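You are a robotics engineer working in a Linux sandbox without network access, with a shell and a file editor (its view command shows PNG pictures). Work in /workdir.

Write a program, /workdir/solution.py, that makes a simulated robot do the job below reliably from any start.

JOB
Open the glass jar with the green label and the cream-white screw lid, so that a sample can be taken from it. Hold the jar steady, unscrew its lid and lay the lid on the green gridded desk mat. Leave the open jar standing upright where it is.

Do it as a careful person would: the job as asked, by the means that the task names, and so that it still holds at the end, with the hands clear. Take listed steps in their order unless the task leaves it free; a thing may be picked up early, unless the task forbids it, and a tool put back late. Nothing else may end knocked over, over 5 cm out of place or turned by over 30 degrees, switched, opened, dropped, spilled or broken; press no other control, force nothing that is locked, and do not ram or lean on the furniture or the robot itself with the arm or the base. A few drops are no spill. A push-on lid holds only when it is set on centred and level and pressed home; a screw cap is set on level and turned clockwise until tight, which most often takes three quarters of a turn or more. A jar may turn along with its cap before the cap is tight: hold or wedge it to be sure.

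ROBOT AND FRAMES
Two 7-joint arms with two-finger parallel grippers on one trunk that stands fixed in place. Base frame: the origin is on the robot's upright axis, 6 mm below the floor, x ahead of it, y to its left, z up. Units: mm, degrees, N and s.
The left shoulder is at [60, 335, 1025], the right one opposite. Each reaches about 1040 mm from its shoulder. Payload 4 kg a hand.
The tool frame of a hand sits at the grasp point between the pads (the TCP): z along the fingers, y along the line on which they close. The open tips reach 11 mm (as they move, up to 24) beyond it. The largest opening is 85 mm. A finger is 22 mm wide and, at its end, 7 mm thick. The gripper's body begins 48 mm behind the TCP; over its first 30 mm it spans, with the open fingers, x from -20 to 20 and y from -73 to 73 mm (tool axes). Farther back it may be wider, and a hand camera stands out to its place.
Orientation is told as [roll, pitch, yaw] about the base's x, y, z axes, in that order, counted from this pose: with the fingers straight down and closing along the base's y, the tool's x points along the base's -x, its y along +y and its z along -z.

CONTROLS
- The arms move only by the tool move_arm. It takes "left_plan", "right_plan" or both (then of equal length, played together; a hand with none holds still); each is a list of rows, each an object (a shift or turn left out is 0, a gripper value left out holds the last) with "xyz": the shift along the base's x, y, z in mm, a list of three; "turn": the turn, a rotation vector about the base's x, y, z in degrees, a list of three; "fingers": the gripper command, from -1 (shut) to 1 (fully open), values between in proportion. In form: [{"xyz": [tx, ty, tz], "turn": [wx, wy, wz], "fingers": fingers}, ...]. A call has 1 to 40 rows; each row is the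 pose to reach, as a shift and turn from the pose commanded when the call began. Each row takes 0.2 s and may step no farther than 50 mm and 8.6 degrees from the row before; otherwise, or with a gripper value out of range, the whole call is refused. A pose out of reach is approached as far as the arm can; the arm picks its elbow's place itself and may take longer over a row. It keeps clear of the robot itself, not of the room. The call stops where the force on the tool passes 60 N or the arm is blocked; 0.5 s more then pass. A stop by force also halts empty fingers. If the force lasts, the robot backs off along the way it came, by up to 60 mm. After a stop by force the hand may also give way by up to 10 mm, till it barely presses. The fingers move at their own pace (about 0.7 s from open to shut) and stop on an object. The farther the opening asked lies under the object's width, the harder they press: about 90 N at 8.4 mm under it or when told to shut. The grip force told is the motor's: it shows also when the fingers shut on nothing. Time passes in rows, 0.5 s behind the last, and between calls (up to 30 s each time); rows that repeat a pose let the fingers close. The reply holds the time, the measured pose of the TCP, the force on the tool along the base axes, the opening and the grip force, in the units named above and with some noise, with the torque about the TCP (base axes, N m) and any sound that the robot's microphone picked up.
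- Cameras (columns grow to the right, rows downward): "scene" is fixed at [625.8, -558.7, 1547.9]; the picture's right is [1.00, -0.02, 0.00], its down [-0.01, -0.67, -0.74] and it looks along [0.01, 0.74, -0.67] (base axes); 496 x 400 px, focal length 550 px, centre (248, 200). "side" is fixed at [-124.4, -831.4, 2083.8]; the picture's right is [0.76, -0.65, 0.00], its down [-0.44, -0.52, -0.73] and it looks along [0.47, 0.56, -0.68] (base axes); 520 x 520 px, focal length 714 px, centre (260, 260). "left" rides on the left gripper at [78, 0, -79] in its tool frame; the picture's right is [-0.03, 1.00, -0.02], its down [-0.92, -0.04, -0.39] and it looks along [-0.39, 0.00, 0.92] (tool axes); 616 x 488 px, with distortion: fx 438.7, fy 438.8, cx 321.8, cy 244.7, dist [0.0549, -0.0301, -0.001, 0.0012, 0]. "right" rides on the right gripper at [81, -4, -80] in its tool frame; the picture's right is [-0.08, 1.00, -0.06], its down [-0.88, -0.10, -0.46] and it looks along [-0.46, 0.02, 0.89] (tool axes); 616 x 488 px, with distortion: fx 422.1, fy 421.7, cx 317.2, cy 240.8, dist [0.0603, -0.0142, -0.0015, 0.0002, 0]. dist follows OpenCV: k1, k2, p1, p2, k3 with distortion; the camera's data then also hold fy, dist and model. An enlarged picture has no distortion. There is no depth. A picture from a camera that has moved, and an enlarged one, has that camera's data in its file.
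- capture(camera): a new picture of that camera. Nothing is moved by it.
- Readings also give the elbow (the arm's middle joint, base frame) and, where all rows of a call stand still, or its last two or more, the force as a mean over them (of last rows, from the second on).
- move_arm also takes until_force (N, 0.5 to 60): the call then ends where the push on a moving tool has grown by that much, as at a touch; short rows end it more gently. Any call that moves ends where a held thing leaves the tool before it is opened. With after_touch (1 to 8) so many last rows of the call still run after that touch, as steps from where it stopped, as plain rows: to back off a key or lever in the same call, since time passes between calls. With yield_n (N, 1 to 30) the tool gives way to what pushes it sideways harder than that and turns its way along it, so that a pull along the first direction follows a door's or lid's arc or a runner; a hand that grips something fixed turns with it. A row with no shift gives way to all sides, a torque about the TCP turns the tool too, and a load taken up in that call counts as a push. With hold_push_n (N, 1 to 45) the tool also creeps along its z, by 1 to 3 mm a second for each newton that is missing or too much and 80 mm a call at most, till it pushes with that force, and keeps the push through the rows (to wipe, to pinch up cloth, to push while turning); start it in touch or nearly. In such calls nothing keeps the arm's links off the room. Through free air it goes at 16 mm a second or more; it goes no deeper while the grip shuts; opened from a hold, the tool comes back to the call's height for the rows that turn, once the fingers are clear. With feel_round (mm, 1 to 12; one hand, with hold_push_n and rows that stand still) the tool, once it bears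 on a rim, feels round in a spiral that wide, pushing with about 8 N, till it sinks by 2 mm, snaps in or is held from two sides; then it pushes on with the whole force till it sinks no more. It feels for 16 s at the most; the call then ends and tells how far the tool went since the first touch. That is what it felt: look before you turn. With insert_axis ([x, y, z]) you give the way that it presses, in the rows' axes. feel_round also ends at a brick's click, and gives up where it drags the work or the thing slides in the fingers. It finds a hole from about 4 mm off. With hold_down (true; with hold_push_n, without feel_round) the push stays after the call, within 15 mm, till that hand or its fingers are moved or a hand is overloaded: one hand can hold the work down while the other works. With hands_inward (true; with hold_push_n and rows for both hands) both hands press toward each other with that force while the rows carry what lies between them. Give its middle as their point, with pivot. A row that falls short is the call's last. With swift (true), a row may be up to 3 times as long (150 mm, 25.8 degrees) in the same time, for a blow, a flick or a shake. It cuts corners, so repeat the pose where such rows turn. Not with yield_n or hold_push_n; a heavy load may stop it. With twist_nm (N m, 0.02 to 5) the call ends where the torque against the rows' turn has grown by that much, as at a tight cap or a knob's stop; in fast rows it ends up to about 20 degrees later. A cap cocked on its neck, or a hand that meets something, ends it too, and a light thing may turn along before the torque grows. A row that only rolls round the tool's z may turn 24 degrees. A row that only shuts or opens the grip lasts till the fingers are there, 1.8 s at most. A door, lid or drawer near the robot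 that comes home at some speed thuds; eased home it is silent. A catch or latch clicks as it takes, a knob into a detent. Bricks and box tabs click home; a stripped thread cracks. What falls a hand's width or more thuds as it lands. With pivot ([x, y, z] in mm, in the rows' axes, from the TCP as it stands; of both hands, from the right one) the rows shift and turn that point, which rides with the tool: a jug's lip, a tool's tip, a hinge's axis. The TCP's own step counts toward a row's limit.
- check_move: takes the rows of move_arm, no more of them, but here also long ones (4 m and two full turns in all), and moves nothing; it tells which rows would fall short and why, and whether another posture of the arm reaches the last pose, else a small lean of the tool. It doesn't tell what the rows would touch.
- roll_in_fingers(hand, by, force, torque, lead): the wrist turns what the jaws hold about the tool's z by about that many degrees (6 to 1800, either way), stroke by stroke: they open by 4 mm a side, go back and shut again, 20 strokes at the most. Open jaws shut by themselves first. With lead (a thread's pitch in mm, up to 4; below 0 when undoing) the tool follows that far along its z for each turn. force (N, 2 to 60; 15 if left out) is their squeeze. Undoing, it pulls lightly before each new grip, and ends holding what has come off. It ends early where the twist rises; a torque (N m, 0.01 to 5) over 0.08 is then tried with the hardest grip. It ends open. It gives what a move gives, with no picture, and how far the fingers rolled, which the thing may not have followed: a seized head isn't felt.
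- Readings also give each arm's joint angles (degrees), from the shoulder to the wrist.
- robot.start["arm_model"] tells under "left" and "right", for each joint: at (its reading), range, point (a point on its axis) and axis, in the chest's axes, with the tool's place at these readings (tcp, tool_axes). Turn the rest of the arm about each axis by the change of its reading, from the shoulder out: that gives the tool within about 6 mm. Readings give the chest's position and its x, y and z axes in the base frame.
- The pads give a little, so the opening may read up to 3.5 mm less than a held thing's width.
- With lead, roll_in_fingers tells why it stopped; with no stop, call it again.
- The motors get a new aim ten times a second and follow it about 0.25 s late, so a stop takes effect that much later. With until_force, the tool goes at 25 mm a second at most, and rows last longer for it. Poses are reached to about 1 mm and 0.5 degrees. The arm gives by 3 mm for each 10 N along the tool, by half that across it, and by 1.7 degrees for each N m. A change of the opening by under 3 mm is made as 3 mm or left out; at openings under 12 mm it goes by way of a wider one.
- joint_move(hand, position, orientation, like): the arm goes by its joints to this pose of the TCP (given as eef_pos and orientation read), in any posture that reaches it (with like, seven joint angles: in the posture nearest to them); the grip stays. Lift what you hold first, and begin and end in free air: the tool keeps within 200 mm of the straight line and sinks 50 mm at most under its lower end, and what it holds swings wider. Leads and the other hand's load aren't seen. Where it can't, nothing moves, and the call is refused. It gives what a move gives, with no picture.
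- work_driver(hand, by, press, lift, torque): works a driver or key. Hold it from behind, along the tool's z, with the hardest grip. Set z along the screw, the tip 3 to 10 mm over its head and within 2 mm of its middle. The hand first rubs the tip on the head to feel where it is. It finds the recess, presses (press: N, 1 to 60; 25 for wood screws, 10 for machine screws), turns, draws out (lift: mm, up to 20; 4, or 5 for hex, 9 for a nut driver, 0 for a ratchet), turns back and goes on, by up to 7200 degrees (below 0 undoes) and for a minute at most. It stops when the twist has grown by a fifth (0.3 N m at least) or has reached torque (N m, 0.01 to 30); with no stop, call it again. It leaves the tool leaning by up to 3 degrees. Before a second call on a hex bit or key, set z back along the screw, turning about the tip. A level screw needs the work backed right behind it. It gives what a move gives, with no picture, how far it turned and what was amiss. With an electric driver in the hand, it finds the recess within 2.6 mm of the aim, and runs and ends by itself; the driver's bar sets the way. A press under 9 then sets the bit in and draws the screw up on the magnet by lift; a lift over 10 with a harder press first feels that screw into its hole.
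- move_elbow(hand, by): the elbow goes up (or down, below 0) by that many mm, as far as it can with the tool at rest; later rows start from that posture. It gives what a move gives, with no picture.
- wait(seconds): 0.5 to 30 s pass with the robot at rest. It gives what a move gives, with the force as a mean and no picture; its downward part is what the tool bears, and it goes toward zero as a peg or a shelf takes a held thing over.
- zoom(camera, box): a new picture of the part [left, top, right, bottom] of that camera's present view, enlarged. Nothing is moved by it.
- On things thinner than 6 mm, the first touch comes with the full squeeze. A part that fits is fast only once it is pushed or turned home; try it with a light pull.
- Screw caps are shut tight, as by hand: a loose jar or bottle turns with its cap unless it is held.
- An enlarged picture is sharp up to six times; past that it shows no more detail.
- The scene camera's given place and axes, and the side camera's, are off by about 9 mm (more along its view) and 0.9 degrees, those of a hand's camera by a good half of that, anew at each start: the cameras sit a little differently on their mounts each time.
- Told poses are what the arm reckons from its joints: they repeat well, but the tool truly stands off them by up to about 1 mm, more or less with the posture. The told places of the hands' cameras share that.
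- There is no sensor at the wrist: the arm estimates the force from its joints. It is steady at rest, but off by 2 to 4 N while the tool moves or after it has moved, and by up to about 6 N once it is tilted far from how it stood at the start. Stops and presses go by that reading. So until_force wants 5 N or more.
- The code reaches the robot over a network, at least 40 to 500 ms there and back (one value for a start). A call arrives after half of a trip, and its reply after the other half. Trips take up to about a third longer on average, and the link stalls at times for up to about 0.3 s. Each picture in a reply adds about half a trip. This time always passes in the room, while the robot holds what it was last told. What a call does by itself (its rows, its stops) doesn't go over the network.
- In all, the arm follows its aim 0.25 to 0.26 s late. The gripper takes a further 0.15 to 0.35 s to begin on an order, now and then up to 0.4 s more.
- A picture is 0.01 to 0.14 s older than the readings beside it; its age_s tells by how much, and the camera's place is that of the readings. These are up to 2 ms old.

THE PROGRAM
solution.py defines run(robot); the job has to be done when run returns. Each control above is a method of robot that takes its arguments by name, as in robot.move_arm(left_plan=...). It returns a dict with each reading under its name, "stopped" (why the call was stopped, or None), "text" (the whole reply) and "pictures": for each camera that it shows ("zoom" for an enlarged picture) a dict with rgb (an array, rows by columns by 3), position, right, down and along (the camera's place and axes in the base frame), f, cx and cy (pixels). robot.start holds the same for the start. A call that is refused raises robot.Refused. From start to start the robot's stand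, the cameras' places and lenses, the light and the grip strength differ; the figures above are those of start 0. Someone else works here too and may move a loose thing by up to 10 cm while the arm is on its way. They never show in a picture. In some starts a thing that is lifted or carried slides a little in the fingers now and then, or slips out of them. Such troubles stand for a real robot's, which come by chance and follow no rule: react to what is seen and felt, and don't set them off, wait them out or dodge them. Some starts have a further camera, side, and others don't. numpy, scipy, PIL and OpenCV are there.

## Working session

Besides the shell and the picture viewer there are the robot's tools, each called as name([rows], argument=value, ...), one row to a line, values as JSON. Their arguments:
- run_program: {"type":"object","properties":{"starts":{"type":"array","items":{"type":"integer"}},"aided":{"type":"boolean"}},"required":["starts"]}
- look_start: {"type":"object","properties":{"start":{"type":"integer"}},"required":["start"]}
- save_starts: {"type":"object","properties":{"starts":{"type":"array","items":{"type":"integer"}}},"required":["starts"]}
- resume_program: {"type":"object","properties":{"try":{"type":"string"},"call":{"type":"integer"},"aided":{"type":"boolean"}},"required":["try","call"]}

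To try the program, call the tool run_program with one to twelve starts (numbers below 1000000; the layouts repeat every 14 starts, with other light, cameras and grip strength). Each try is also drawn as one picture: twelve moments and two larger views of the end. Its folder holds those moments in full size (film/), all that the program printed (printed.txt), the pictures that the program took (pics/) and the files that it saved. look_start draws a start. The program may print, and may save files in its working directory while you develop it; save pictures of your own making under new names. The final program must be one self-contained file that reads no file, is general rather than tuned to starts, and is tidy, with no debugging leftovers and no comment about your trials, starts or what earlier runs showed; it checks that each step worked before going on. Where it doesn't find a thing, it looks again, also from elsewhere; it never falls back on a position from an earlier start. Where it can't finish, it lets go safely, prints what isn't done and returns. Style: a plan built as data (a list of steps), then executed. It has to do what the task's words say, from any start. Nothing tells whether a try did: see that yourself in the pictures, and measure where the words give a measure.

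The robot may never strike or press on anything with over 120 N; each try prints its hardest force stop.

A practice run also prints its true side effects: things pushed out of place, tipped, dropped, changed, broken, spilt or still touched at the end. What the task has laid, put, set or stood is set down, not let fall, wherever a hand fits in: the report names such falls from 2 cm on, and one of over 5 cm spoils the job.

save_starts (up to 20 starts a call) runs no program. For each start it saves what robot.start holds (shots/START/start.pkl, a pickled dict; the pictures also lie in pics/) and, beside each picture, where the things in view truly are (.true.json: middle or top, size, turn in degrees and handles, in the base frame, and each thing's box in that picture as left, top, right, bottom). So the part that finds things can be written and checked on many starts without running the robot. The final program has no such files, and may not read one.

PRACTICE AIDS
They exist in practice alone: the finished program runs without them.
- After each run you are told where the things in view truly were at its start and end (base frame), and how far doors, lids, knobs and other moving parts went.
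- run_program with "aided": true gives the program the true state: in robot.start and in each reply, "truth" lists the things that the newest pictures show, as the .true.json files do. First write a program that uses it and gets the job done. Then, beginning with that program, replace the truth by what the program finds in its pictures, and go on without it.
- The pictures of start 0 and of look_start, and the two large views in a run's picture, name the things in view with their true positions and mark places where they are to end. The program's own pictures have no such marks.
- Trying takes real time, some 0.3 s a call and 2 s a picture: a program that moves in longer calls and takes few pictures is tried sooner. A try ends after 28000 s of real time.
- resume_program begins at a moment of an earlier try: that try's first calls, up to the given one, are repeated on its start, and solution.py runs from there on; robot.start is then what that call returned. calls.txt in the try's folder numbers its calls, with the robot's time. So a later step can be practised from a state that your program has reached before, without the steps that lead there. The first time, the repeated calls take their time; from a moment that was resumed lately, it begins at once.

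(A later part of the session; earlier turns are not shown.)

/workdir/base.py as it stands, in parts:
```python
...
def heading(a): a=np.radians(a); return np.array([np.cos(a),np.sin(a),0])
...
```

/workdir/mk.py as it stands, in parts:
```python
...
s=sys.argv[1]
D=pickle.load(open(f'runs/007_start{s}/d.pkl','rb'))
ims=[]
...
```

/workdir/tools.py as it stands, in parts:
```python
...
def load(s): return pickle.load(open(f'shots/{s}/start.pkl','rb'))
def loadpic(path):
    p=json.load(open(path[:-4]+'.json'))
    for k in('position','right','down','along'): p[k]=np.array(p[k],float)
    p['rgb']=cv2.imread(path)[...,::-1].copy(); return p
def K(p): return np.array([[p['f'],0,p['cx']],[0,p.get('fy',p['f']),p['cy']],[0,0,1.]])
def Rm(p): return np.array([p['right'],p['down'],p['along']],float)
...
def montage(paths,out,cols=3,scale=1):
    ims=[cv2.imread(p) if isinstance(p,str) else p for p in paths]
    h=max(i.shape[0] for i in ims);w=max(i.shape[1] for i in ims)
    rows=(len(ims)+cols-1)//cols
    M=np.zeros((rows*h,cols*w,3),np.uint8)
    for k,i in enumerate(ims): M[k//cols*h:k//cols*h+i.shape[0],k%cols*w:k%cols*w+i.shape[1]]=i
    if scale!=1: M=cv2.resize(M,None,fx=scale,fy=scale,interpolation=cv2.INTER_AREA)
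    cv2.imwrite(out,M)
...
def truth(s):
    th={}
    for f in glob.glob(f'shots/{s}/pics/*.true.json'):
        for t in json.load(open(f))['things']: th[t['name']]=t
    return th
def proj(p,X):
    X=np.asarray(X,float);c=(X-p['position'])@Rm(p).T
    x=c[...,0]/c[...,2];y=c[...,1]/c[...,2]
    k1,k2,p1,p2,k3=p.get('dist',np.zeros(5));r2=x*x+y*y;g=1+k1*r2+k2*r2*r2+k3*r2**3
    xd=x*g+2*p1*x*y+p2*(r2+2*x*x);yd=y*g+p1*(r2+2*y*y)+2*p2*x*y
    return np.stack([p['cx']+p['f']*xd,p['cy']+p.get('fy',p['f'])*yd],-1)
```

View /workdir/pics/m.png

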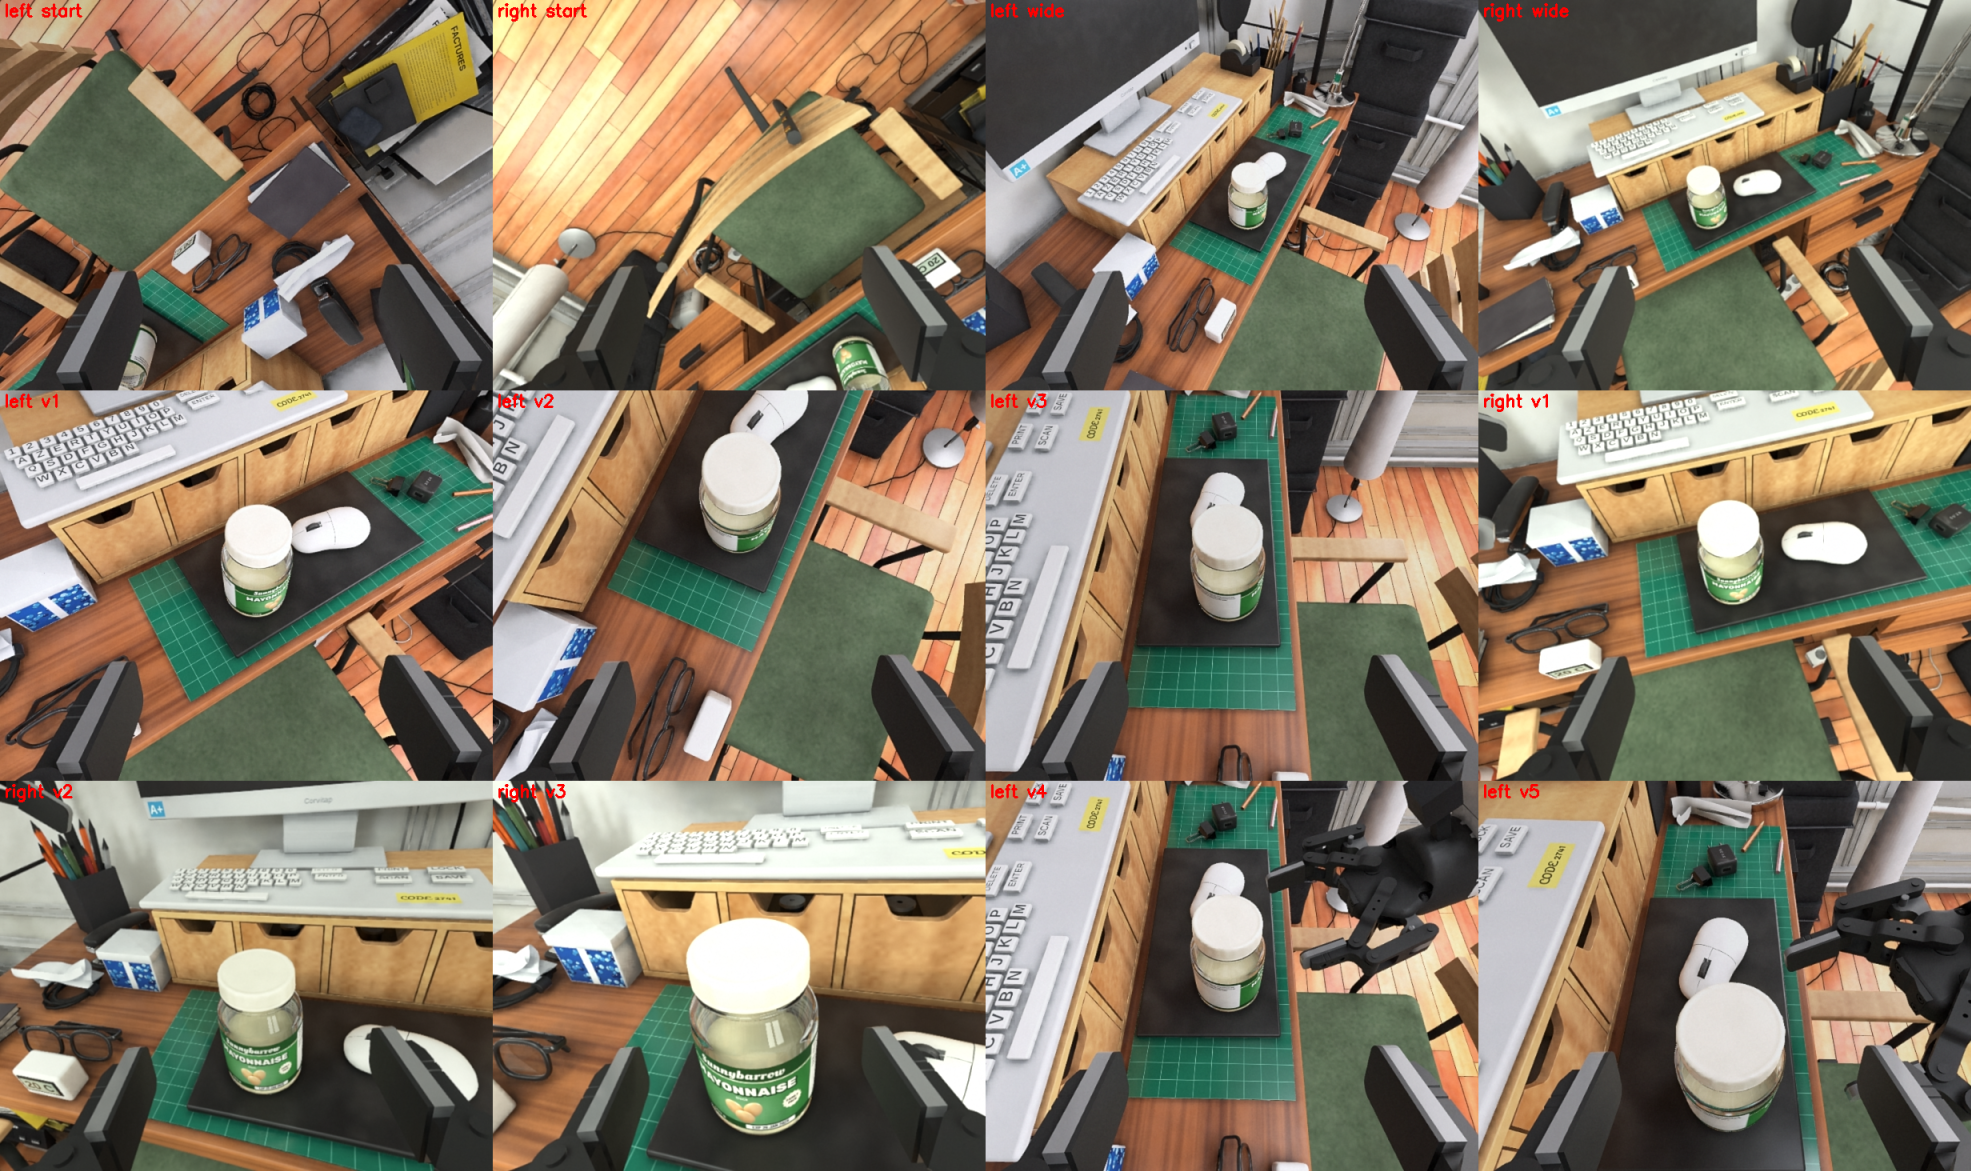

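View /workdir/pics/m2.png

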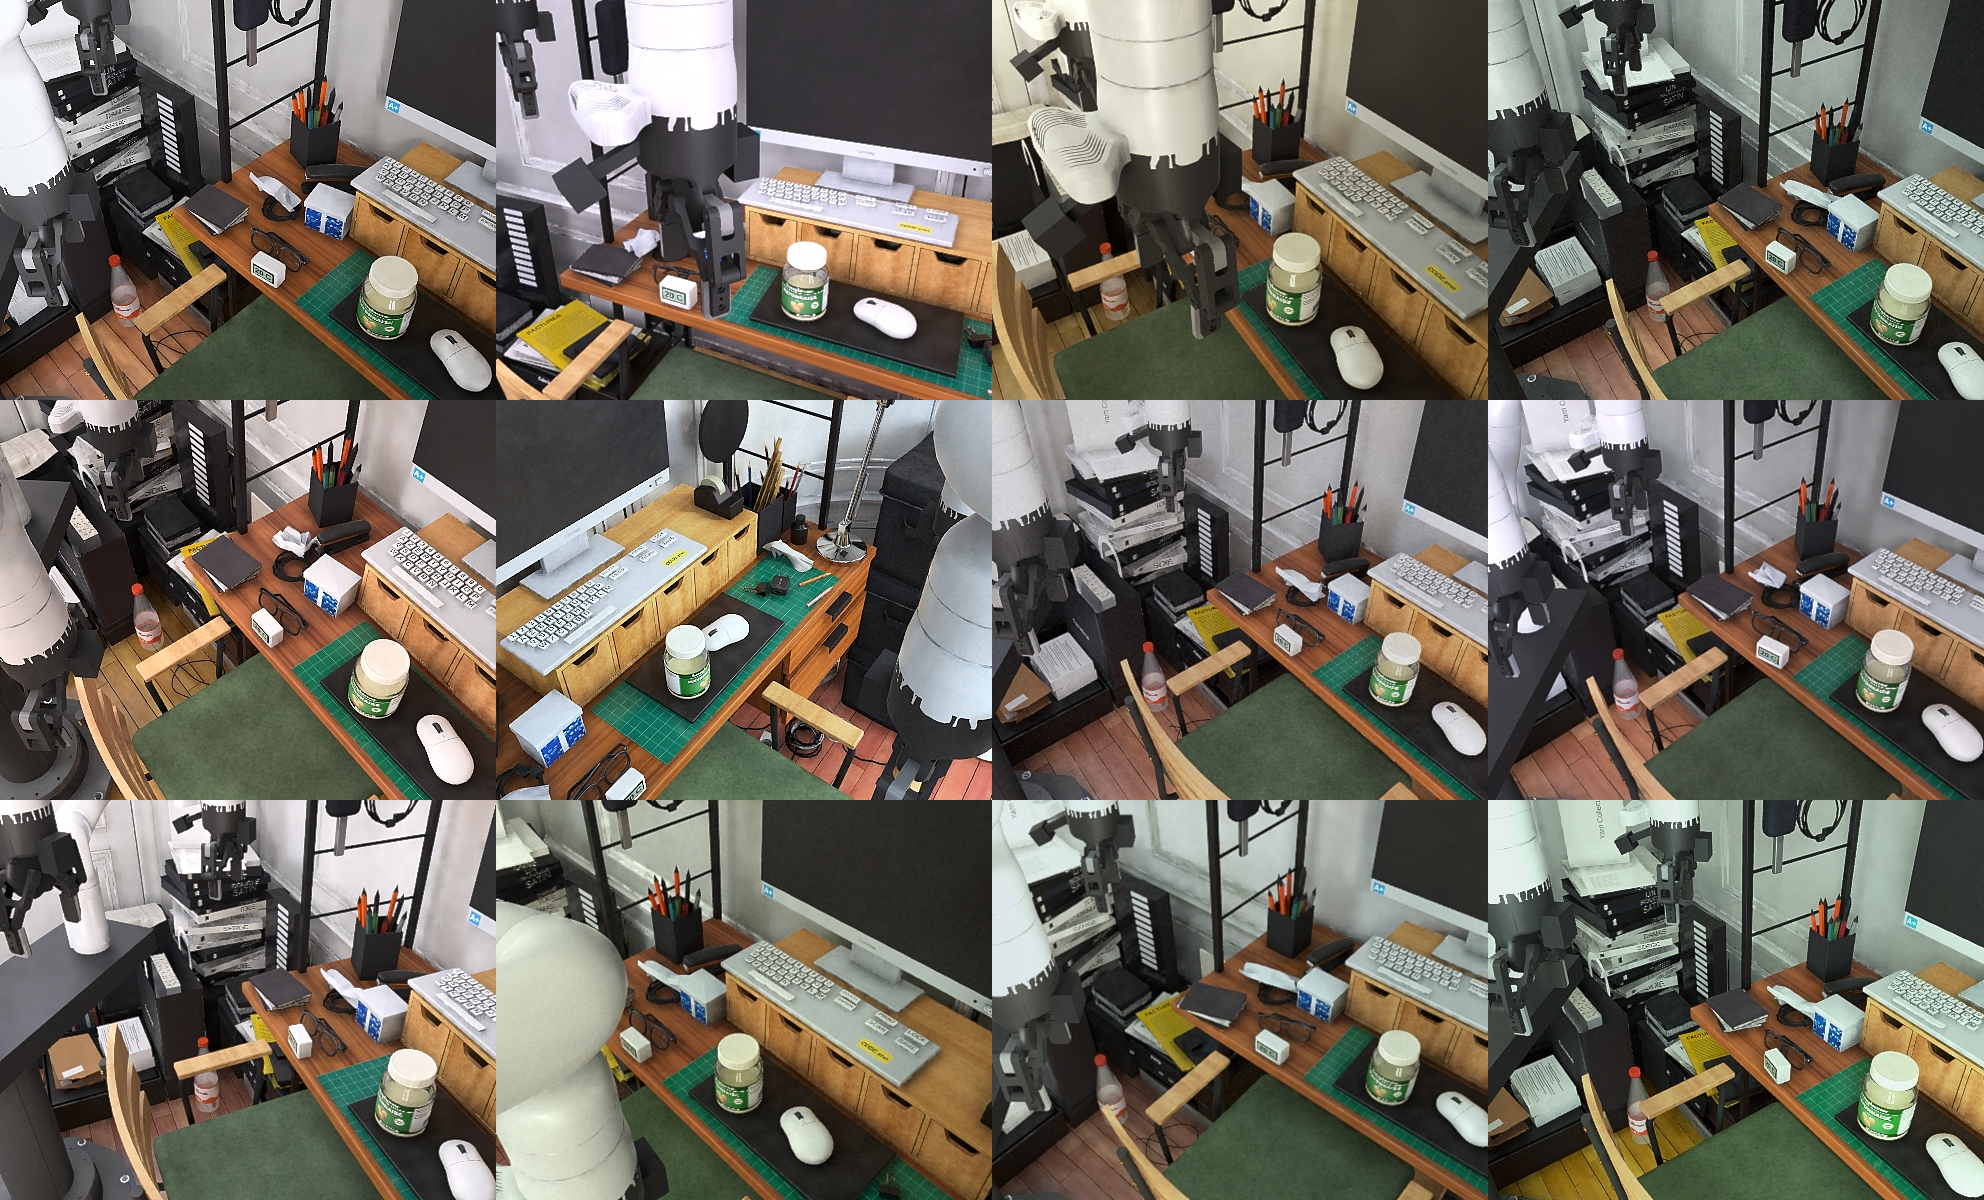

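```bash
cd /workdir; cat > cal.py <<'E'
from tools import *
from scipy.spatial.transform import Rotation as Rot
from scipy.optimize import least_squares
import itertools,time,sys
np.set_printoptions(suppress=True,precision=2,linewidth=200)
def feats(p):
    g=cv2.cvtColor(p['rgb'],cv2.COLOR_RGB2GRAY)
    k,d=cv2.SIFT_create(1500,contrastThreshold=.02,enable_precise_upscale=True).detectAndCompute(g,None)
    uv=np.array([q.pt for q in k])+OFF
    n=cv2.undistortPoints(uv[:,None],K(p),np.array(p.get('dist',np.zeros(5)),float))[:,0]
    return np.c_[n,np.ones(len(n))],np.sqrt(d/d.sum(1,keepdims=True))
OFF=0.5
def pose(d,x):
    A=d['axes'];p=d['pic']
    return np.array(p['position'])+A@x[:3], Rot.from_rotvec(A@x[3:],degrees=True).as_matrix()@Rm(p).T
def epi(a,b,na,nb):
    (pa,Ra),(pb,Rb)=a,b
    ra,rb=na@Ra.T,nb@Rb.T;t=pb-pa
    ca,cb=np.cross(t,rb),np.cross(t,ra)
    return 400*(ra*ca).sum(1)/np.sqrt(((ca@Ra)[:,:2]**2).sum(1)+((cb@Rb)[:,:2]**2).sum(1))
def calib(D,verbose=False):
    F=[feats(d['pic']) for d in D];M=[];z=np.zeros(6)
    for i,j in itertools.combinations(range(len(D)),2):
        if np.linalg.norm(np.subtract(D[i]['pic']['position'],D[j]['pic']['position']))<30: continue
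        m=cv2.BFMatcher().knnMatch(F[i][1],F[j][1],k=2)
        m=np.array([(a.queryIdx,a.trainIdx) for a,b in m if a.distance<.8*b.distance]).reshape(-1,2)
        na,nb=F[i][0][m[:,0]],F[j][0][m[:,1]]
        ok=(np.abs(epi(pose(D[i],z),pose(D[j],z),na,nb))<20)&(np.linalg.norm(na-nb,axis=1)>.01)
        if ok.sum()>=8: M.append((i,j,na[ok],nb[ok]))
    sl={'left':slice(0,6),'right':slice(6,12)}
    def res(x):
        P=[pose(d,x[sl[d['side']]]) for d in D]
        return [epi(P[i],P[j],na,nb) for i,j,na,nb in M]
    x=np.zeros(12);sig=np.array([3,3,3,.3,.3,.3]*2)
    W=np.concatenate([np.full(len(m[2]),min(1,np.sqrt(40/len(m[2])))) for m in M])
    for c in(6,3,1.5,.7):
        def f(x):
            r=np.concatenate(res(x));return np.r_[W*np.sign(r)*np.sqrt(np.log1p((r/c)**2)),x/sig]
        s=least_squares(f,x,x_scale=sig);x=s.x
    if verbose:
        for (i,j,_,_),r in zip(M,res(x)):
            g=np.abs(r)<1.5
            if g.sum()>8: print('   ',D[i]['side'][0],D[i]['tag'],D[j]['side'][0],D[j]['tag'],len(r),g.sum(),r[g].mean().round(2),r[g].std().round(2))
    return x,np.sqrt(np.diag(np.linalg.inv(s.jac.T@s.jac)))
if __name__=='__main__':
    out={}
    for s in(20,21,24,26,29,30,31,32):
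        D=pickle.load(open(f'runs/007_start{s}/d.pkl','rb'))
        t=time.time();x,sd=calib(D,s==20);out[s]=x
        print(s,x,round(time.time()-t,1));print('  sd',sd)
        x,sd=calib([d for d in D if d['tag'] in('start','wide','v2','v3')]);print('  ',x)
    pickle.dump(out,open('cal.pkl','wb'))
E
python cal.py; python -c "
from tools import *
p=load(0)['pictures']['left'];print({k:v for k,v in p.items() if k!='rgb'})"
```

```text
    l start r start 27 19 0.55 0.58
    l start l wide 27 20 -0.19 0.53
    l start r wide 27 16 -0.09 0.58
    l start l v1 18 9 0.19 0.44
    r start l wide 19 14 0.12 0.47
    r start r wide 19 15 -0.59 0.59
    r start l v2 15 9 -0.29 0.31
    l wide r wide 55 42 0.15 0.5
    l wide l v1 60 38 -0.09 0.73
    l wide l v2 65 30 0.14 0.45
    l wide l v3 83 63 0.31 0.59
    l wide r v1 15 13 0.58 0.49
    l wide l v4 91 67 0.32 0.55
    l wide l v5 60 45 0.03 0.42
    r wide l v1 100 71 -0.1 0.62
    r wide l v2 26 18 0.05 0.62
    r wide r v1 107 82 -0.04 0.49
    r wide r v2 38 18 -0.06 0.52
    r wide r v3 24 16 -0.07 0.67
    r wide l v5 16 9 -0.46 0.44
    l v1 l v2 105 87 0.06 0.56
    l v1 l v3 55 34 -0.14 0.44
    l v1 r v1 215 156 0.24 0.48
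    l v1 r v2 53 25 0.1 0.52
    l v1 r v3 36 23 0.09 0.67
    l v1 l v4 45 27 0.01 0.64
    l v1 l v5 45 41 -0.17 0.49
    l v2 l v3 101 80 0.12 0.54
    l v2 r v1 29 20 -0.33 0.42
    l v2 r v3 14 9 -0.22 0.65
    l v2 l v4 81 55 0.27 0.47
    l v2 l v5 26 12 -0.02 0.58
    l v3 r v1 19 9 0.12 0.48
    l v3 l v5 90 71 -0.03 0.55
    r v1 r v2 104 80 0.15 0.56
    r v1 r v3 74 59 0.01 0.48
    r v1 l v5 20 14 -0.17 0.55
    r v2 r v3 276 210 -0.11 0.5
    l v4 l v5 99 72 -0.17 0.5
20 [ 2.62 -0.95  0.24 -0.44 -0.19  0.23  1.53 -0.13 -6.48 -0.06 -0.31  0.14] 3.7
  sd [0.27 0.25 0.27 0.03 0.02 0.03 0.32 0.38 0.31 0.04 0.03 0.04]
   [ 2.94 -0.69 -0.48 -0.52 -0.18  0.32  0.7   0.53 -7.06 -0.12 -0.27  0.25]
21 [-1.04  7.39  8.57  0.16  0.03 -0.85 -1.28  0.39  2.53 -0.02 -0.24 -0.21] 3.3
  sd [0.35 0.27 0.3  0.04 0.03 0.03 0.37 0.36 0.26 0.03 0.03 0.04]
   [-1.36  3.64  6.25  0.15  0.12 -0.92  0.74 -0.1   2.41  0.13 -0.24 -0.42]
24 [-3.7   1.63 -1.94 -0.26 -0.59 -0.51  0.27  6.36 -3.08 -0.27  0.27 -0.06] 2.5
  sd [0.35 0.25 0.36 0.04 0.03 0.03 0.34 0.49 0.37 0.05 0.03 0.04]
   [-5.34  5.42 -3.09  0.28 -0.48 -0.6   0.54  6.74  0.27  0.01  0.26 -0.09]
26 [-3.55  1.14 -2.25  0.43  0.11  0.13  3.37  0.74 -4.34 -0.3  -0.26  0.2 ] 4.3
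  sd [0.27 0.22 0.26 0.03 0.02 0.03 0.36 0.22 0.28 0.03 0.03 0.03]
   [-2.67  0.07 -1.57  0.29 -0.01  0.08  1.28  1.2  -4.67 -0.28 -0.13  0.2 ]
29 [ 0.61 -3.85 -0.16  0.08 -0.   -0.52 -0.7   1.37  8.82 -0.61  0.07 -0.46] 3.1
  sd [0.19 0.17 0.2  0.02 0.02 0.03 0.32 0.3  0.25 0.03 0.03 0.03]
   [-0.48 -4.48 -1.22  0.1   0.11 -0.59 -0.28  0.84  7.45 -0.59  0.1  -0.56]
30 [ 1.72  2.68  4.72 -0.51  0.11 -0.03  1.58  1.92  4.34  0.09 -0.1  -0.16] 3.1
  sd [0.19 0.21 0.2  0.03 0.02 0.02 0.34 0.27 0.27 0.03 0.04 0.03]
   [ 1.82  2.32  5.34 -0.55  0.05 -0.06  1.39  1.4   4.35  0.06 -0.07 -0.2 ]
31 [ 1.57  4.96 -8.92  0.41 -0.13 -0.31 -4.51 -0.4   9.52  0.   -0.4   0.17] 2.9
  sd [0.29 0.26 0.32 0.04 0.03 0.03 0.32 0.32 0.22 0.03 0.03 0.04]
   [ 1.93  4.54 -6.83  0.31 -0.22 -0.25 -6.23  0.5  10.54 -0.02 -0.34  0.29]
32 [-3.22 -3.73 -3.49  0.02  0.65 -0.51  1.71 -0.53  7.96  0.64  0.26  0.22] 3.5
  sd [0.32 0.34 0.32 0.04 0.03 0.03 0.41 0.23 0.31 0.03 0.03 0.03]
   [-2.12 -2.56 -2.81 -0.09  0.52 -0.44  1.29 -0.38  5.92  0.48  0.25  0.43]
{'position': array([ 341.8,  185.1, 1208.4]), 'right': array([0.0339, 0.9993, 0.0165]), 'down': array([ 0.9189, -0.0376,  0.3928]), 'along': array([ 0.3931,  0.0018, -0.9195]), 'f': 438.7, 'cx': 321.8, 'cy': 244.7, 'fy': 438.8, 'dist': array([ 0.0549, -0.0301, -0.001 ,  0.0012,  0.    ]), 'model': 'radial', 'age_s': 0.114}
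```

```bash
cd /workdir; cat > ov2.py <<'E'
from cal import *
C=pickle.load(open('cal.pkl','rb'))
def fixed(d,x):
    p=dict(d['pic']);pos,R=pose(d,x[:6] if d['side']=='left' else x[6:]);p['position']=pos;p['right'],p['down'],p['along']=R.T;p['cx']-=OFF;p['cy']-=OFF;return p
if __name__=='__main__':
  ims=[]
  for s in(21,31,24):
    D=pickle.load(open(f'runs/007_start{s}/d.pkl','rb'));T=D[-1]['truth'];j=T['mayonnaise jar'];l=T['lid'];print(j,l,T['gridded desk mat'],T['drawing tablet'],sep='\n')
    for d in D:
        if (d['side'][0]+d['tag']) not in('lv1','lv2','rv1','rv2','rv3'): continue
        p=fixed(d,C[s]);c=np.array(j['centre']);uv=proj(p,c);h=int(p['f']*90/np.linalg.norm(c-p['position']));k=400/(2*h)
        M=np.array([[k,0,-(uv[0]-h)*k],[0,k,-(uv[1]-h)*k]])
        im=cv2.warpAffine(p['rgb'][...,::-1].copy(),M,(400,400),flags=cv2.INTER_CUBIC)
        t=np.radians(np.arange(0,360,10))
        for r,z in((l['size'][0]/2,l['foot_top_z'][0]),(l['size'][0]/2,l['foot_top_z'][1]),(j['size'][0]/2,j['foot_top_z'][0]),(j['size'][0]/2,j['foot_top_z'][0]+.6*j['size'][2])):
            for q in proj(p,np.c_[c[0]+r*np.cos(t),c[1]+r*np.sin(t),z+0*t])@M[:,:2].T+M[:,2]: cv2.circle(im,(int(q[0]*16),int(q[1]*16)),16,(0,0,255),-1,cv2.LINE_AA,4)
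        ims.append(im)
  montage(ims,'pics/m.png',cols=5)
E
python ov2.py
```

```text
{'name': 'mayonnaise jar', 'centre': [881.0, 109.0, 904.0], 'size': [84.0, 84.0, 143.0], 'yaw': -41.0, 'tilt': 0, 'foot_top_z': [832.0, 975.0]}
{'name': 'lid', 'centre': [881.0, 109.0, 970.0], 'size': [72.0, 71.0, 19.0], 'yaw': -41.0, 'tilt': 0, 'foot_top_z': [960.0, 979.0]}
{'name': 'gridded desk mat', 'centre': [1011.0, 19.0, 821.0], 'size': [618.0, 196.0, 3.0], 'yaw': -41.0, 'tilt': 0, 'foot_top_z': [819.0, 822.0]}
{'name': 'drawing tablet', 'centre': [970.0, 66.0, 827.0], 'size': [327.0, 181.0, 10.0], 'yaw': -40.0, 'tilt': 0, 'foot_top_z': [822.0, 832.0]}
{'name': 'mayonnaise jar', 'centre': [903.0, -14.0, 819.0], 'size': [85.0, 85.0, 118.0], 'yaw': -49.0, 'tilt': 0, 'foot_top_z': [760.0, 878.0]}
{'name': 'lid', 'centre': [903.0, -14.0, 873.0], 'size': [73.0, 72.0, 16.0], 'yaw': -49.0, 'tilt': 0, 'foot_top_z': [865.0, 881.0]}
{'name': 'gridded desk mat', 'centre': [1010.0, -111.0, 750.0], 'size': [567.0, 177.0, 3.0], 'yaw': -49.0, 'tilt': 0, 'foot_top_z': [749.0, 752.0]}
{'name': 'drawing tablet', 'centre': [978.0, -64.0, 756.0], 'size': [306.0, 148.0, 8.0], 'yaw': -48.0, 'tilt': 0, 'foot_top_z': [752.0, 760.0]}
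{'name': 'mayonnaise jar', 'centre': [894.0, 46.0, 839.0], 'size': [80.0, 80.0, 118.0], 'yaw': -41.0, 'tilt': 0, 'foot_top_z': [780.0, 898.0]}
{'name': 'lid', 'centre': [894.0, 46.0, 893.0], 'size': [68.0, 67.0, 16.0], 'yaw': -41.0, 'tilt': 0, 'foot_top_z': [885.0, 901.0]}
{'name': 'gridded desk mat', 'centre': [1014.0, -36.0, 770.0], 'size': [563.0, 183.0, 3.0], 'yaw': -41.0, 'tilt': 0, 'foot_top_z': [769.0, 772.0]}
{'name': 'drawing tablet', 'centre': [977.0, 6.0, 776.0], 'size': [346.0, 155.0, 9.0], 'yaw': -40.0, 'tilt': 0, 'foot_top_z': [772.0, 780.0]}
```

View /workdir/pics/m.png

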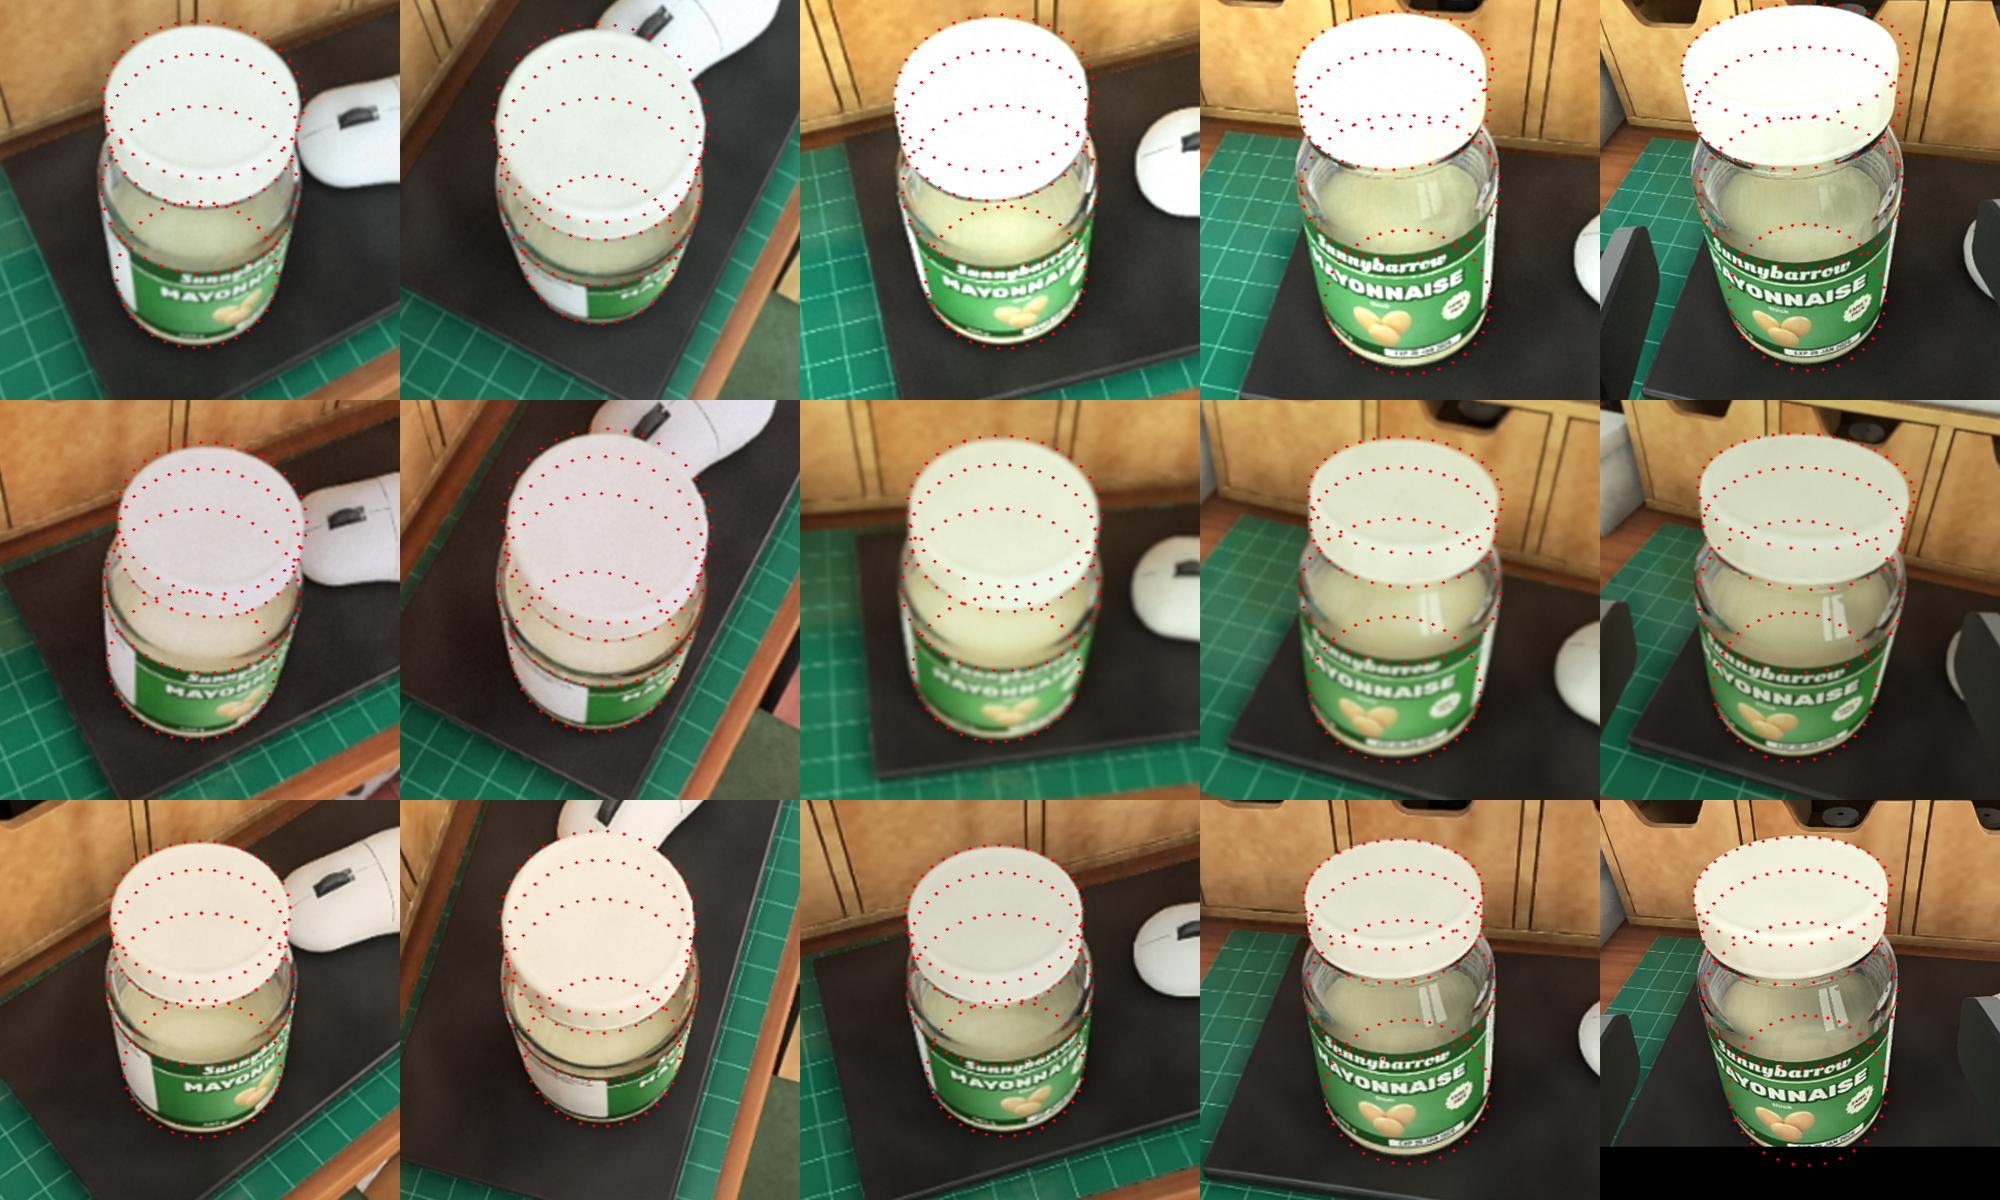

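```bash
cd /workdir; mkdir -p src; cat > src/a_head.py <<'E'
"""Open the jar with the green label and lay its lid on the green desk mat.

The right hand holds the glass, the left hand unscrews the lid stroke by stroke
and sets it down. Lengths are in mm, angles in degrees, forces in N.
"""
import itertools
from dataclasses import dataclass, replace
from functools import cached_property

import cv2
import numpy as np
from scipy import ndimage
from scipy.optimize import least_squares
from scipy.spatial import cKDTree
from scipy.spatial.transform import Rotation

UP = np.array([0.0, 0.0, 1.0])
FINGERS_DOWN = np.diag([-1.0, 1.0, -1.0])


class Failure(Exception):
    """A step could not be completed."""


def ramp(value, low, high):
    """Rises from 0 at `low` to 1 at `high`."""
    return np.clip((value - low) / (high - low), 0, 1)


def level(heading):
    """Horizontal unit vector(s) for the heading(s)."""
    a = np.radians(heading)
    return np.stack([np.cos(a), np.sin(a), 0 * a], -1)


def bearing(vector):
    return np.degrees(np.arctan2(vector[..., 1], vector[..., 0]))


def grid(xs, ys, zs):
    return np.stack(np.meshgrid(xs, ys, zs, indexing="ij"), -1).astype(float)

E
cat > src/b_view.py <<'E'

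# ---------------------------------------------------------------- pictures

class View:
    """A picture and the geometry of its camera.

    `mount` corrects a hand camera's place on its bracket (shift and turn in
    tool axes); it is shared by all views of that camera.
    """

    def __init__(self, picture, mount=np.zeros(6), tool=np.eye(3)):
        self.rgb, self.mount, self.tool = np.ascontiguousarray(picture["rgb"], np.uint8), mount, tool
        self.told_position = np.array(picture["position"], float)
        self.told_axes = np.array([picture[k] for k in ("right", "down", "along")], float).T
        self.focal = np.array([picture["f"], picture.get("fy", picture["f"])])
        self.centre = np.array([picture["cx"], picture["cy"]]) - 0.5
        self.distortion = np.array(picture.get("dist", np.zeros(5)), float)

    def pose(self):
        turn = Rotation.from_rotvec(self.tool @ self.mount[3:], degrees=True).as_matrix()
        return self.told_position + self.tool @ self.mount[:3], turn @ self.told_axes

    def project(self, points):
        """Pixels of points in the base frame."""
        position, axes = self.pose()
        local = (points - position) @ axes
        depth = np.maximum(local[..., 2], 1)
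        x, y = np.clip(local[..., 0] / depth, -1.2, 1.2), np.clip(local[..., 1] / depth, -1.2, 1.2)
        k1, k2, p1, p2, k3 = self.distortion
        r2 = x * x + y * y
        gain = 1 + r2 * (k1 + r2 * (k2 + r2 * k3)) + 2 * (p1 * y + p2 * x)
        return np.stack([x * gain + p2 * r2, y * gain + p1 * r2], -1) * self.focal + self.centre

    def sample(self, image, points):
        """Values of a one-channel image at points in the base frame, 0 outside the picture."""
        return lookup(image, self.project(points))

    @cached_property
    def colour(self):
        """Red, green and blue planes, scaled so that the picture's whites are 1."""
        rgb = self.rgb.astype(np.float32) + 1
        low, high = rgb.min(-1), rgb.max(-1)
        grey = rgb[(low > 0.72 * high) & (low > 90) & (high < 250)]
        if len(grey) > 500:
            rgb /= np.median(grey / grey.mean(1, keepdims=True), 0)
        return np.moveaxis(rgb / max(np.percentile(rgb.min(-1), 99), 140), -1, 0)

    @cached_property
    def white(self):
        low, high = self.colour.min(0), self.colour.max(0)
        return ramp(low, 0.45, 0.7) * ramp(low / high, 0.68, 0.82)

    @cached_property
    def label_green(self):
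        r, g, b = self.colour
        return ramp((g - np.maximum(r, b)) / (g + 0.05), 0.2, 0.33)

    @cached_property
    def mat_green(self):
        r, g, b = self.colour
        return ramp((g - r) / (g + 0.1), 0.15, 0.3) * ramp((b - r) / (abs(g - r) + 0.02), 0.25, 0.45) * (g > b)

    @cached_property
    def features(self):
        """Rays (camera axes) and descriptors of distinctive spots."""
        sift = cv2.SIFT_create(1500, contrastThreshold=0.02, enable_precise_upscale=True)
        spots, described = sift.detectAndCompute(cv2.cvtColor(self.rgb, cv2.COLOR_RGB2GRAY), None)
        if len(spots) < 2:
            return np.empty((0, 3)), None
        flat = (np.array([s.pt for s in spots]) - self.centre) / self.focal
        flat = cv2.undistortPoints(flat[:, None], np.eye(3), self.distortion)[:, 0]
        return np.c_[flat, np.ones(len(flat))], np.sqrt(described / described.sum(1, keepdims=True))


def lookup(image, pixels):
    return ndimage.map_coordinates(image, [pixels[..., 1], pixels[..., 0]], order=1, output=np.float32)


def ray_miss(a, b, rays_a, rays_b):
    """By how many pixels matched rays of two views fail to meet."""
    (from_a, axes_a), (from_b, axes_b) = a.pose(), b.pose()
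    line_a = np.cross(from_b - from_a, rays_b @ axes_b.T) @ axes_a
    line_b = np.cross(from_b - from_a, rays_a @ axes_a.T) @ axes_b
    return a.focal[0] * (rays_a * line_a).sum(1) / np.linalg.norm(np.c_[line_a[:, :2], line_b[:, :2]], axis=1)


def calibrate(views, mounts):
    """Adjusts `mounts` in place so that the views agree on the spots they share."""
    pairs = []
    for a, b in itertools.combinations(views, 2):
        (rays_a, described_a), (rays_b, described_b) = a.features, b.features
        if not len(rays_a) or not len(rays_b) or np.linalg.norm(a.told_position - b.told_position) < 30:
            continue
        matches = [m for m, second in cv2.BFMatcher().knnMatch(described_a, described_b, k=2)
                   if m.distance < 0.8 * second.distance]
        rays_a, rays_b = rays_a[[m.queryIdx for m in matches]], rays_b[[m.trainIdx for m in matches]]
        moved = np.linalg.norm(rays_a - rays_b, axis=1) > 0.01  # the fingers ride with the camera
        good = moved & (abs(ray_miss(a, b, rays_a, rays_b)) < 20)
        if good.sum() >= 8:
            pairs.append((a, b, rays_a[good], rays_b[good]))
    spread = np.tile([4, 4, 4, 0.4, 0.4, 0.4], len(mounts))

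    def residuals(guess, tolerance):
        mounts.flat = guess
        misses = [ray_miss(*pair) / tolerance for pair in pairs]
        return np.concatenate([guess / spread] + [np.sign(m) * np.sqrt(np.log1p(m * m) * min(1, 40 / len(m)))
                                                  for m in misses])

    for tolerance in (6, 3, 1.5, 0.7):
        mounts.flat = least_squares(residuals, mounts.flatten(), x_scale=spread, args=(tolerance,)).x

E
cat > src/c_find.py <<'E'

# ---------------------------------------------------------------- finding the jar and its lid

@dataclass
class Cylinder:
    """An upright cylinder, placed by the middle of its top."""
    x: float
    y: float
    z: float
    radius: float
    height: float

    @property
    def top(self):
        return np.array([self.x, self.y, self.z])

    def rim(self, headings, depth=0.0, inset=0.0):
        return self.top + (self.radius - inset) * level(headings) - np.multiply.outer(depth, UP)


def lid_likeness(view, tops, radius):
    """How much each place looks like the middle of a free-standing white disc."""
    inside = [view.sample(view.white, tops + 0.65 * radius * way) for way in level(np.arange(0, 360, 60))]
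    around = [view.sample(view.white, tops + 1.6 * radius * way) for way in level(np.arange(0, 360, 45))]
    return np.mean(inside, 0) ** 3 * (1 - np.mean(around, 0))


def jar_likeness(view, tops, radius):
    """How much each place looks like a white lid over a green label."""
    facing = bearing(view.told_position - tops)
    label = [view.sample(view.label_green, tops + 1.15 * radius * level(facing + side) - depth * radius * UP)
             for side in (-50, -25, 0, 25, 50) for depth in (2.1, 2.5, 2.9)]
    return lid_likeness(view, tops, radius) * ramp(np.mean(label, 0), 0, 0.45)


def search(views, places, likeness, radius, slack):
    """The place on a grid that the views favour; each view may be off by `slack` cells."""
    votes = 0
    for view in views:
        score = np.zeros(places.shape[:-1])
        bright = view.sample(view.white, places) > 0.5
        score[bright] = likeness(view, places[bright], radius)
        votes = votes + np.sqrt(ndimage.maximum_filter(score, 2 * slack + 1)) + 0.3 * score
    return places[np.unravel_index(votes.argmax(), votes.shape)], votes.max() / 1.3


def lid_outline(lid, eye):
    """Points on a lid's silhouette, as counter-clockwise runs."""
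    facing, half = facing_arc(lid, eye)
    return [lid.rim(facing + np.linspace(half, 360 - half, 30), depth=0.6, inset=0.6),
            lid.rim(facing + np.linspace(-half, half, 24), depth=lid.height)]


def body_outline(body, eye):
    """Points on the flanks and the rounded foot of a jar, as counter-clockwise runs."""
    facing, half = facing_arc(body, eye)
    flank = np.linspace(0.4, 0.85, 16) * body.height
    return [body.rim(facing - half, flank), body.rim(facing + half, flank[::-1]),
            body.rim(facing + np.linspace(-50, 50, 16), depth=body.height - 2, inset=1.5)]


def facing_arc(cylinder, eye):
    """Middle and half width of the side of a cylinder that is seen from `eye`."""
    toward = eye - cylinder.top
    return bearing(toward), np.degrees(np.arccos(min(cylinder.radius / np.hypot(*toward[:2]), 0.9)))


def edge_profiles(view, shape, outline, free, offsets):
    """Edge strength across each outline point, and how the point moves with each free parameter."""
    eye, axes = view.pose()
    runs = [view.project(run) for run in outline(shape, eye)]
    pixels = np.vstack(runs)
    outward = np.vstack([np.gradient(run, axis=0) for run in runs])[:, ::-1] * [-1, 1]
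    outward /= np.linalg.norm(outward, axis=1, keepdims=True) + 1e-9
    scale = view.focal[0] / max((shape.top - eye) @ axes[:, 2], 50)
    across = pixels[:, None] + outward[:, None] * offsets[:, None] * scale
    shown = ((across > 0) & (across < np.array(view.rgb.shape[1::-1]) - 1)).all((1, 2))
    blur = 0.8 / scale / (offsets[1] - offsets[0])
    brightness = lookup(view.colour.min(0) if outline is lid_outline else view.colour.mean(0), across)
    fall = -2.5 * blur * ndimage.gaussian_filter1d(brightness, blur, order=1, mode="nearest")
    local_peak = ndimage.maximum_filter1d(fall, int(8 * blur) | 1)
    strength = np.maximum(fall / (np.maximum(local_peak, 0) + 0.03), 0) ** 2
    nudged = [view.project(np.vstack(outline(replace(shape, **{name: getattr(shape, name) + 1}), eye)))
              for name in free]
    motion = np.stack([((n - pixels) * outward).sum(1) / scale for n in nudged], 1)
    return strength[shown], motion[shown]


def fit_outline(views, shape, outline, **free):
    """Fits the named parameters, each within the given leeway, to light-on-dark edges.

    Returns the fitted shape and the share of its outline that lies on an edge.
    """
    random = np.random.default_rng(0)
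    leeway, step, support = np.array(list(free.values()), float), 0.2, 0.0
    for narrowing in (1, 0.6, 0.35, 0.2, 0.1, 0.05):
        span = 1.5 * leeway.max() * narrowing + 3
        offsets = np.arange(-span, span, step)
        strength, motion = map(np.vstack, zip(*[edge_profiles(v, shape, outline, free, offsets) for v in views]))
        if len(strength) < 15:
            continue
        eased = ndimage.maximum_filter1d(strength, int(2 * narrowing / step) | 1)
        changes = random.uniform(-1, 1, (6000, len(free))) * leeway * narrowing
        changes[0] = 0
        columns = np.clip((changes @ motion.T + span) / step + 0.5, 0, len(offsets) - 1).astype(int)
        rows = np.arange(len(strength))
        best = eased[rows, columns].sum(1).argmax()
        shape = replace(shape, **{name: getattr(shape, name) + change for name, change in zip(free, changes[best])})
        support = np.mean(ndimage.maximum_filter1d(strength, 11)[rows, columns[best]] > 0.35)
    return shape, support

E
cat src/a_head.py src/b_view.py src/c_find.py > vis.py
cat > t1.py <<'E'
from vis import *
import tools,pickle,time,glob,os
np.set_printoptions(suppress=True,precision=1,linewidth=200)
G=grid(np.arange(450,1150,8),np.arange(-500,500,8),np.arange(720,1120,8))
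for s in range(20):
    st=tools.load(s);j=tools.truth(s)['mayonnaise jar'];T=np.r_[j['centre'][:2],j['foot_top_z'][1]+3]
    V={k:View(p) for k,p in st['pictures'].items()}
    t=time.time();p,v=search(list(V.values()),G,jar_likeness,35,2);t=time.time()-t
    p1,v1=search([V['scene']],G,jar_likeness,35,2)
    print(s,len(V),p-T,round(v,2),'| scene',p1-T,round(v1,2),round(t,1))
E
python t1.py
cat > t2.py <<'E'
from vis import *
import tools,pickle,time,glob,os
np.set_printoptions(suppress=True,precision=1,linewidth=200)
C=pickle.load(open('cal.pkl','rb'))
G=grid(np.arange(450,1150,8),np.arange(-500,500,8),np.arange(720,1120,8))
for s in C:
    D=pickle.load(open(f'runs/007_start{s}/d.pkl','rb'));tr=D[-1]['truth'];j=tr['mayonnaise jar'];l=tr['lid'];T=np.r_[j['centre'][:2],l['foot_top_z'][1]]
    M=C[s].reshape(2,6)
    V={d['side'][0]+d['tag']:View(d['pic'],M[int(d['side']=='right')],d['axes']) for d in D}
    p,v=search([V['lwide'],V['rwide']],G,jar_likeness,35,2)
    print(s,'wide',p-T,round(v,2),end=' ')
    W=[V[k] for k in('lv1','lv2','rv1','rv2')]
    r=np.arange(-120,121,4);t=time.time()
    p,v=search(W,p+grid(r,r,np.arange(-48,49,4)),jar_likeness,35,1);print('near',p-T,round(v,2),end=' ')
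    lid,q=fit_outline(W,Cylinder(*p,35,17),lid_outline,x=8,y=8,z=10,radius=6,height=4)
    print('lid',lid.top-T,np.array([2*lid.radius-l['size'][0],lid.height-l['size'][2]]),round(q,2),end=' ')
    b,q=fit_outline(W,replace(lid,radius=lid.radius*1.17,height=130),body_outline,radius=5,height=30)
    print('body',np.array([2*b.radius-j['size'][0],b.z-b.height-j['foot_top_z'][0]]),round(q,2),round(time.time()-t,1))
E
python t2.py
```

```text
0 4 [ 31.  41. -76.] 1.85 | scene [-9.  1. 28.] 0.99 1.0
1 4 [ 11.  24. -10.] 1.5 | scene [ 59.  96. -66.] 0.99 1.0
2 4 [ 6. 11. -6.] 3.03 | scene [ 14.  43. -38.] 0.91 1.1
3 4 [  3.  18. -49.] 1.82 | scene [3. 2. 7.] 0.95 0.8
4 4 [ 15.  31. -37.] 2.68 | scene [ -1.  31. -45.] 0.95 1.2
5 4 [1. 4. 1.] 1.68 | scene [  9. -44. -23.] 0.92 1.3
6 4 [  2.  24. -12.] 1.92 | scene [2. 8. 4.] 0.95 1.2
7 4 [-23. -41.  30.] 1.78 | scene [-15.  39. -42.] 0.96 0.9
8 4 [ -7.  74. -51.] 1.69 | scene [  1.  82. -59.] 0.89 0.9
9 4 [ 10.  49. -59.] 1.78 | scene [  34.   89. -107.] 1.0 1.1
10 4 [ -4.  14. -21.] 1.78 | scene [ 28.  62. -85.] 1.0 0.9
11 4 [ 16.  38. -39.] 2.3 | scene [ -8. -18.   9.] 0.92 1.0
12 4 [ -8.  10. -32.] 2.59 | scene [  40.  -46. -104.] 0.9 1.0
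13 4 [-37. -39.  69.] 1.62 | scene [-37. -15.  29.] 0.93 1.0
14 4 [15. -7. -4.] 1.61 | scene [-17.   1.  -4.] 0.92 1.1
15 4 [ -5.  -8. -10.] 0.88 | scene [  35.   88. -114.] 0.5 0.8
16 4 [ 30.  11. -22.] 2.76 | scene [ 46.  35. -38.] 0.94 1.1
17 4 [ 11.  34. -41.] 1.92 | scene [-13.   2.   7.] 0.91 1.1
18 4 [ 15.  47. -45.] 1.91 | scene [ 15.  23. -37.] 0.82 1.2
19 4 [ 17.   4. -15.] 1.87 | scene [105. -68. -95.] 0.99 1.1
20 wide [ 10.  -1. -13.] 1.59 near [ 2. -1.  3.] 3.49 lid [ 0.3 -0.7  0.4] [-0.4 -1.4] 0.94 body [1.2 1.8] 1.0 1.0
21 wide [-23. -25.  13.] 1.77 near [-7. -1.  5.] 3.61 lid [-1.   0.4  0.3] [-1.1 -0.8] 0.97 body [1.2 3.1] 0.99 1.0
24 wide [12. -2. -5.] 1.76 near [ 4. -6. -5.] 3.67 lid [-0.1 -0.2  0.6] [-0.1 -1.8] 0.95 body [1.1 2.5] 0.99 1.0
26 wide [-8.  2.  7.] 1.83 near [-8. -6.  3.] 3.72 lid [-0.9 -1.1 -0.3] [-0.5 -1.5] 0.98 body [1.2 3.6] 0.97 1.0
29 wide [ 11.   0. -10.] 1.67 near [ 7.  4. -6.] 3.5 lid [0.4 0.5 1.5] [-0.4 -1.4] 0.98 body [1.1 4.2] 1.0 1.0
30 wide [ 14.  -5. -46.] 1.76 near [-2. -5. -2.] 3.85 lid [-1.5 -2.2 -0.5] [-0.2 -2.4] 1.0 body [1.  3.4] 0.97 0.9
31 wide [-13.  -6.  15.] 1.64 near [-1.  2. -9.] 3.56 lid [-0.6 -0.1 -0. ] [-1.  -1.5] 0.97 body [1.9 1.5] 0.98 1.0
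32 wide [-9. -9. 10.] 1.71 near [  3.   7. -14.] 3.54 lid [-2.8 -0.1  0.5] [-0.7 -2.2] 0.81 body [1.3 4. ] 0.91 1.0
```

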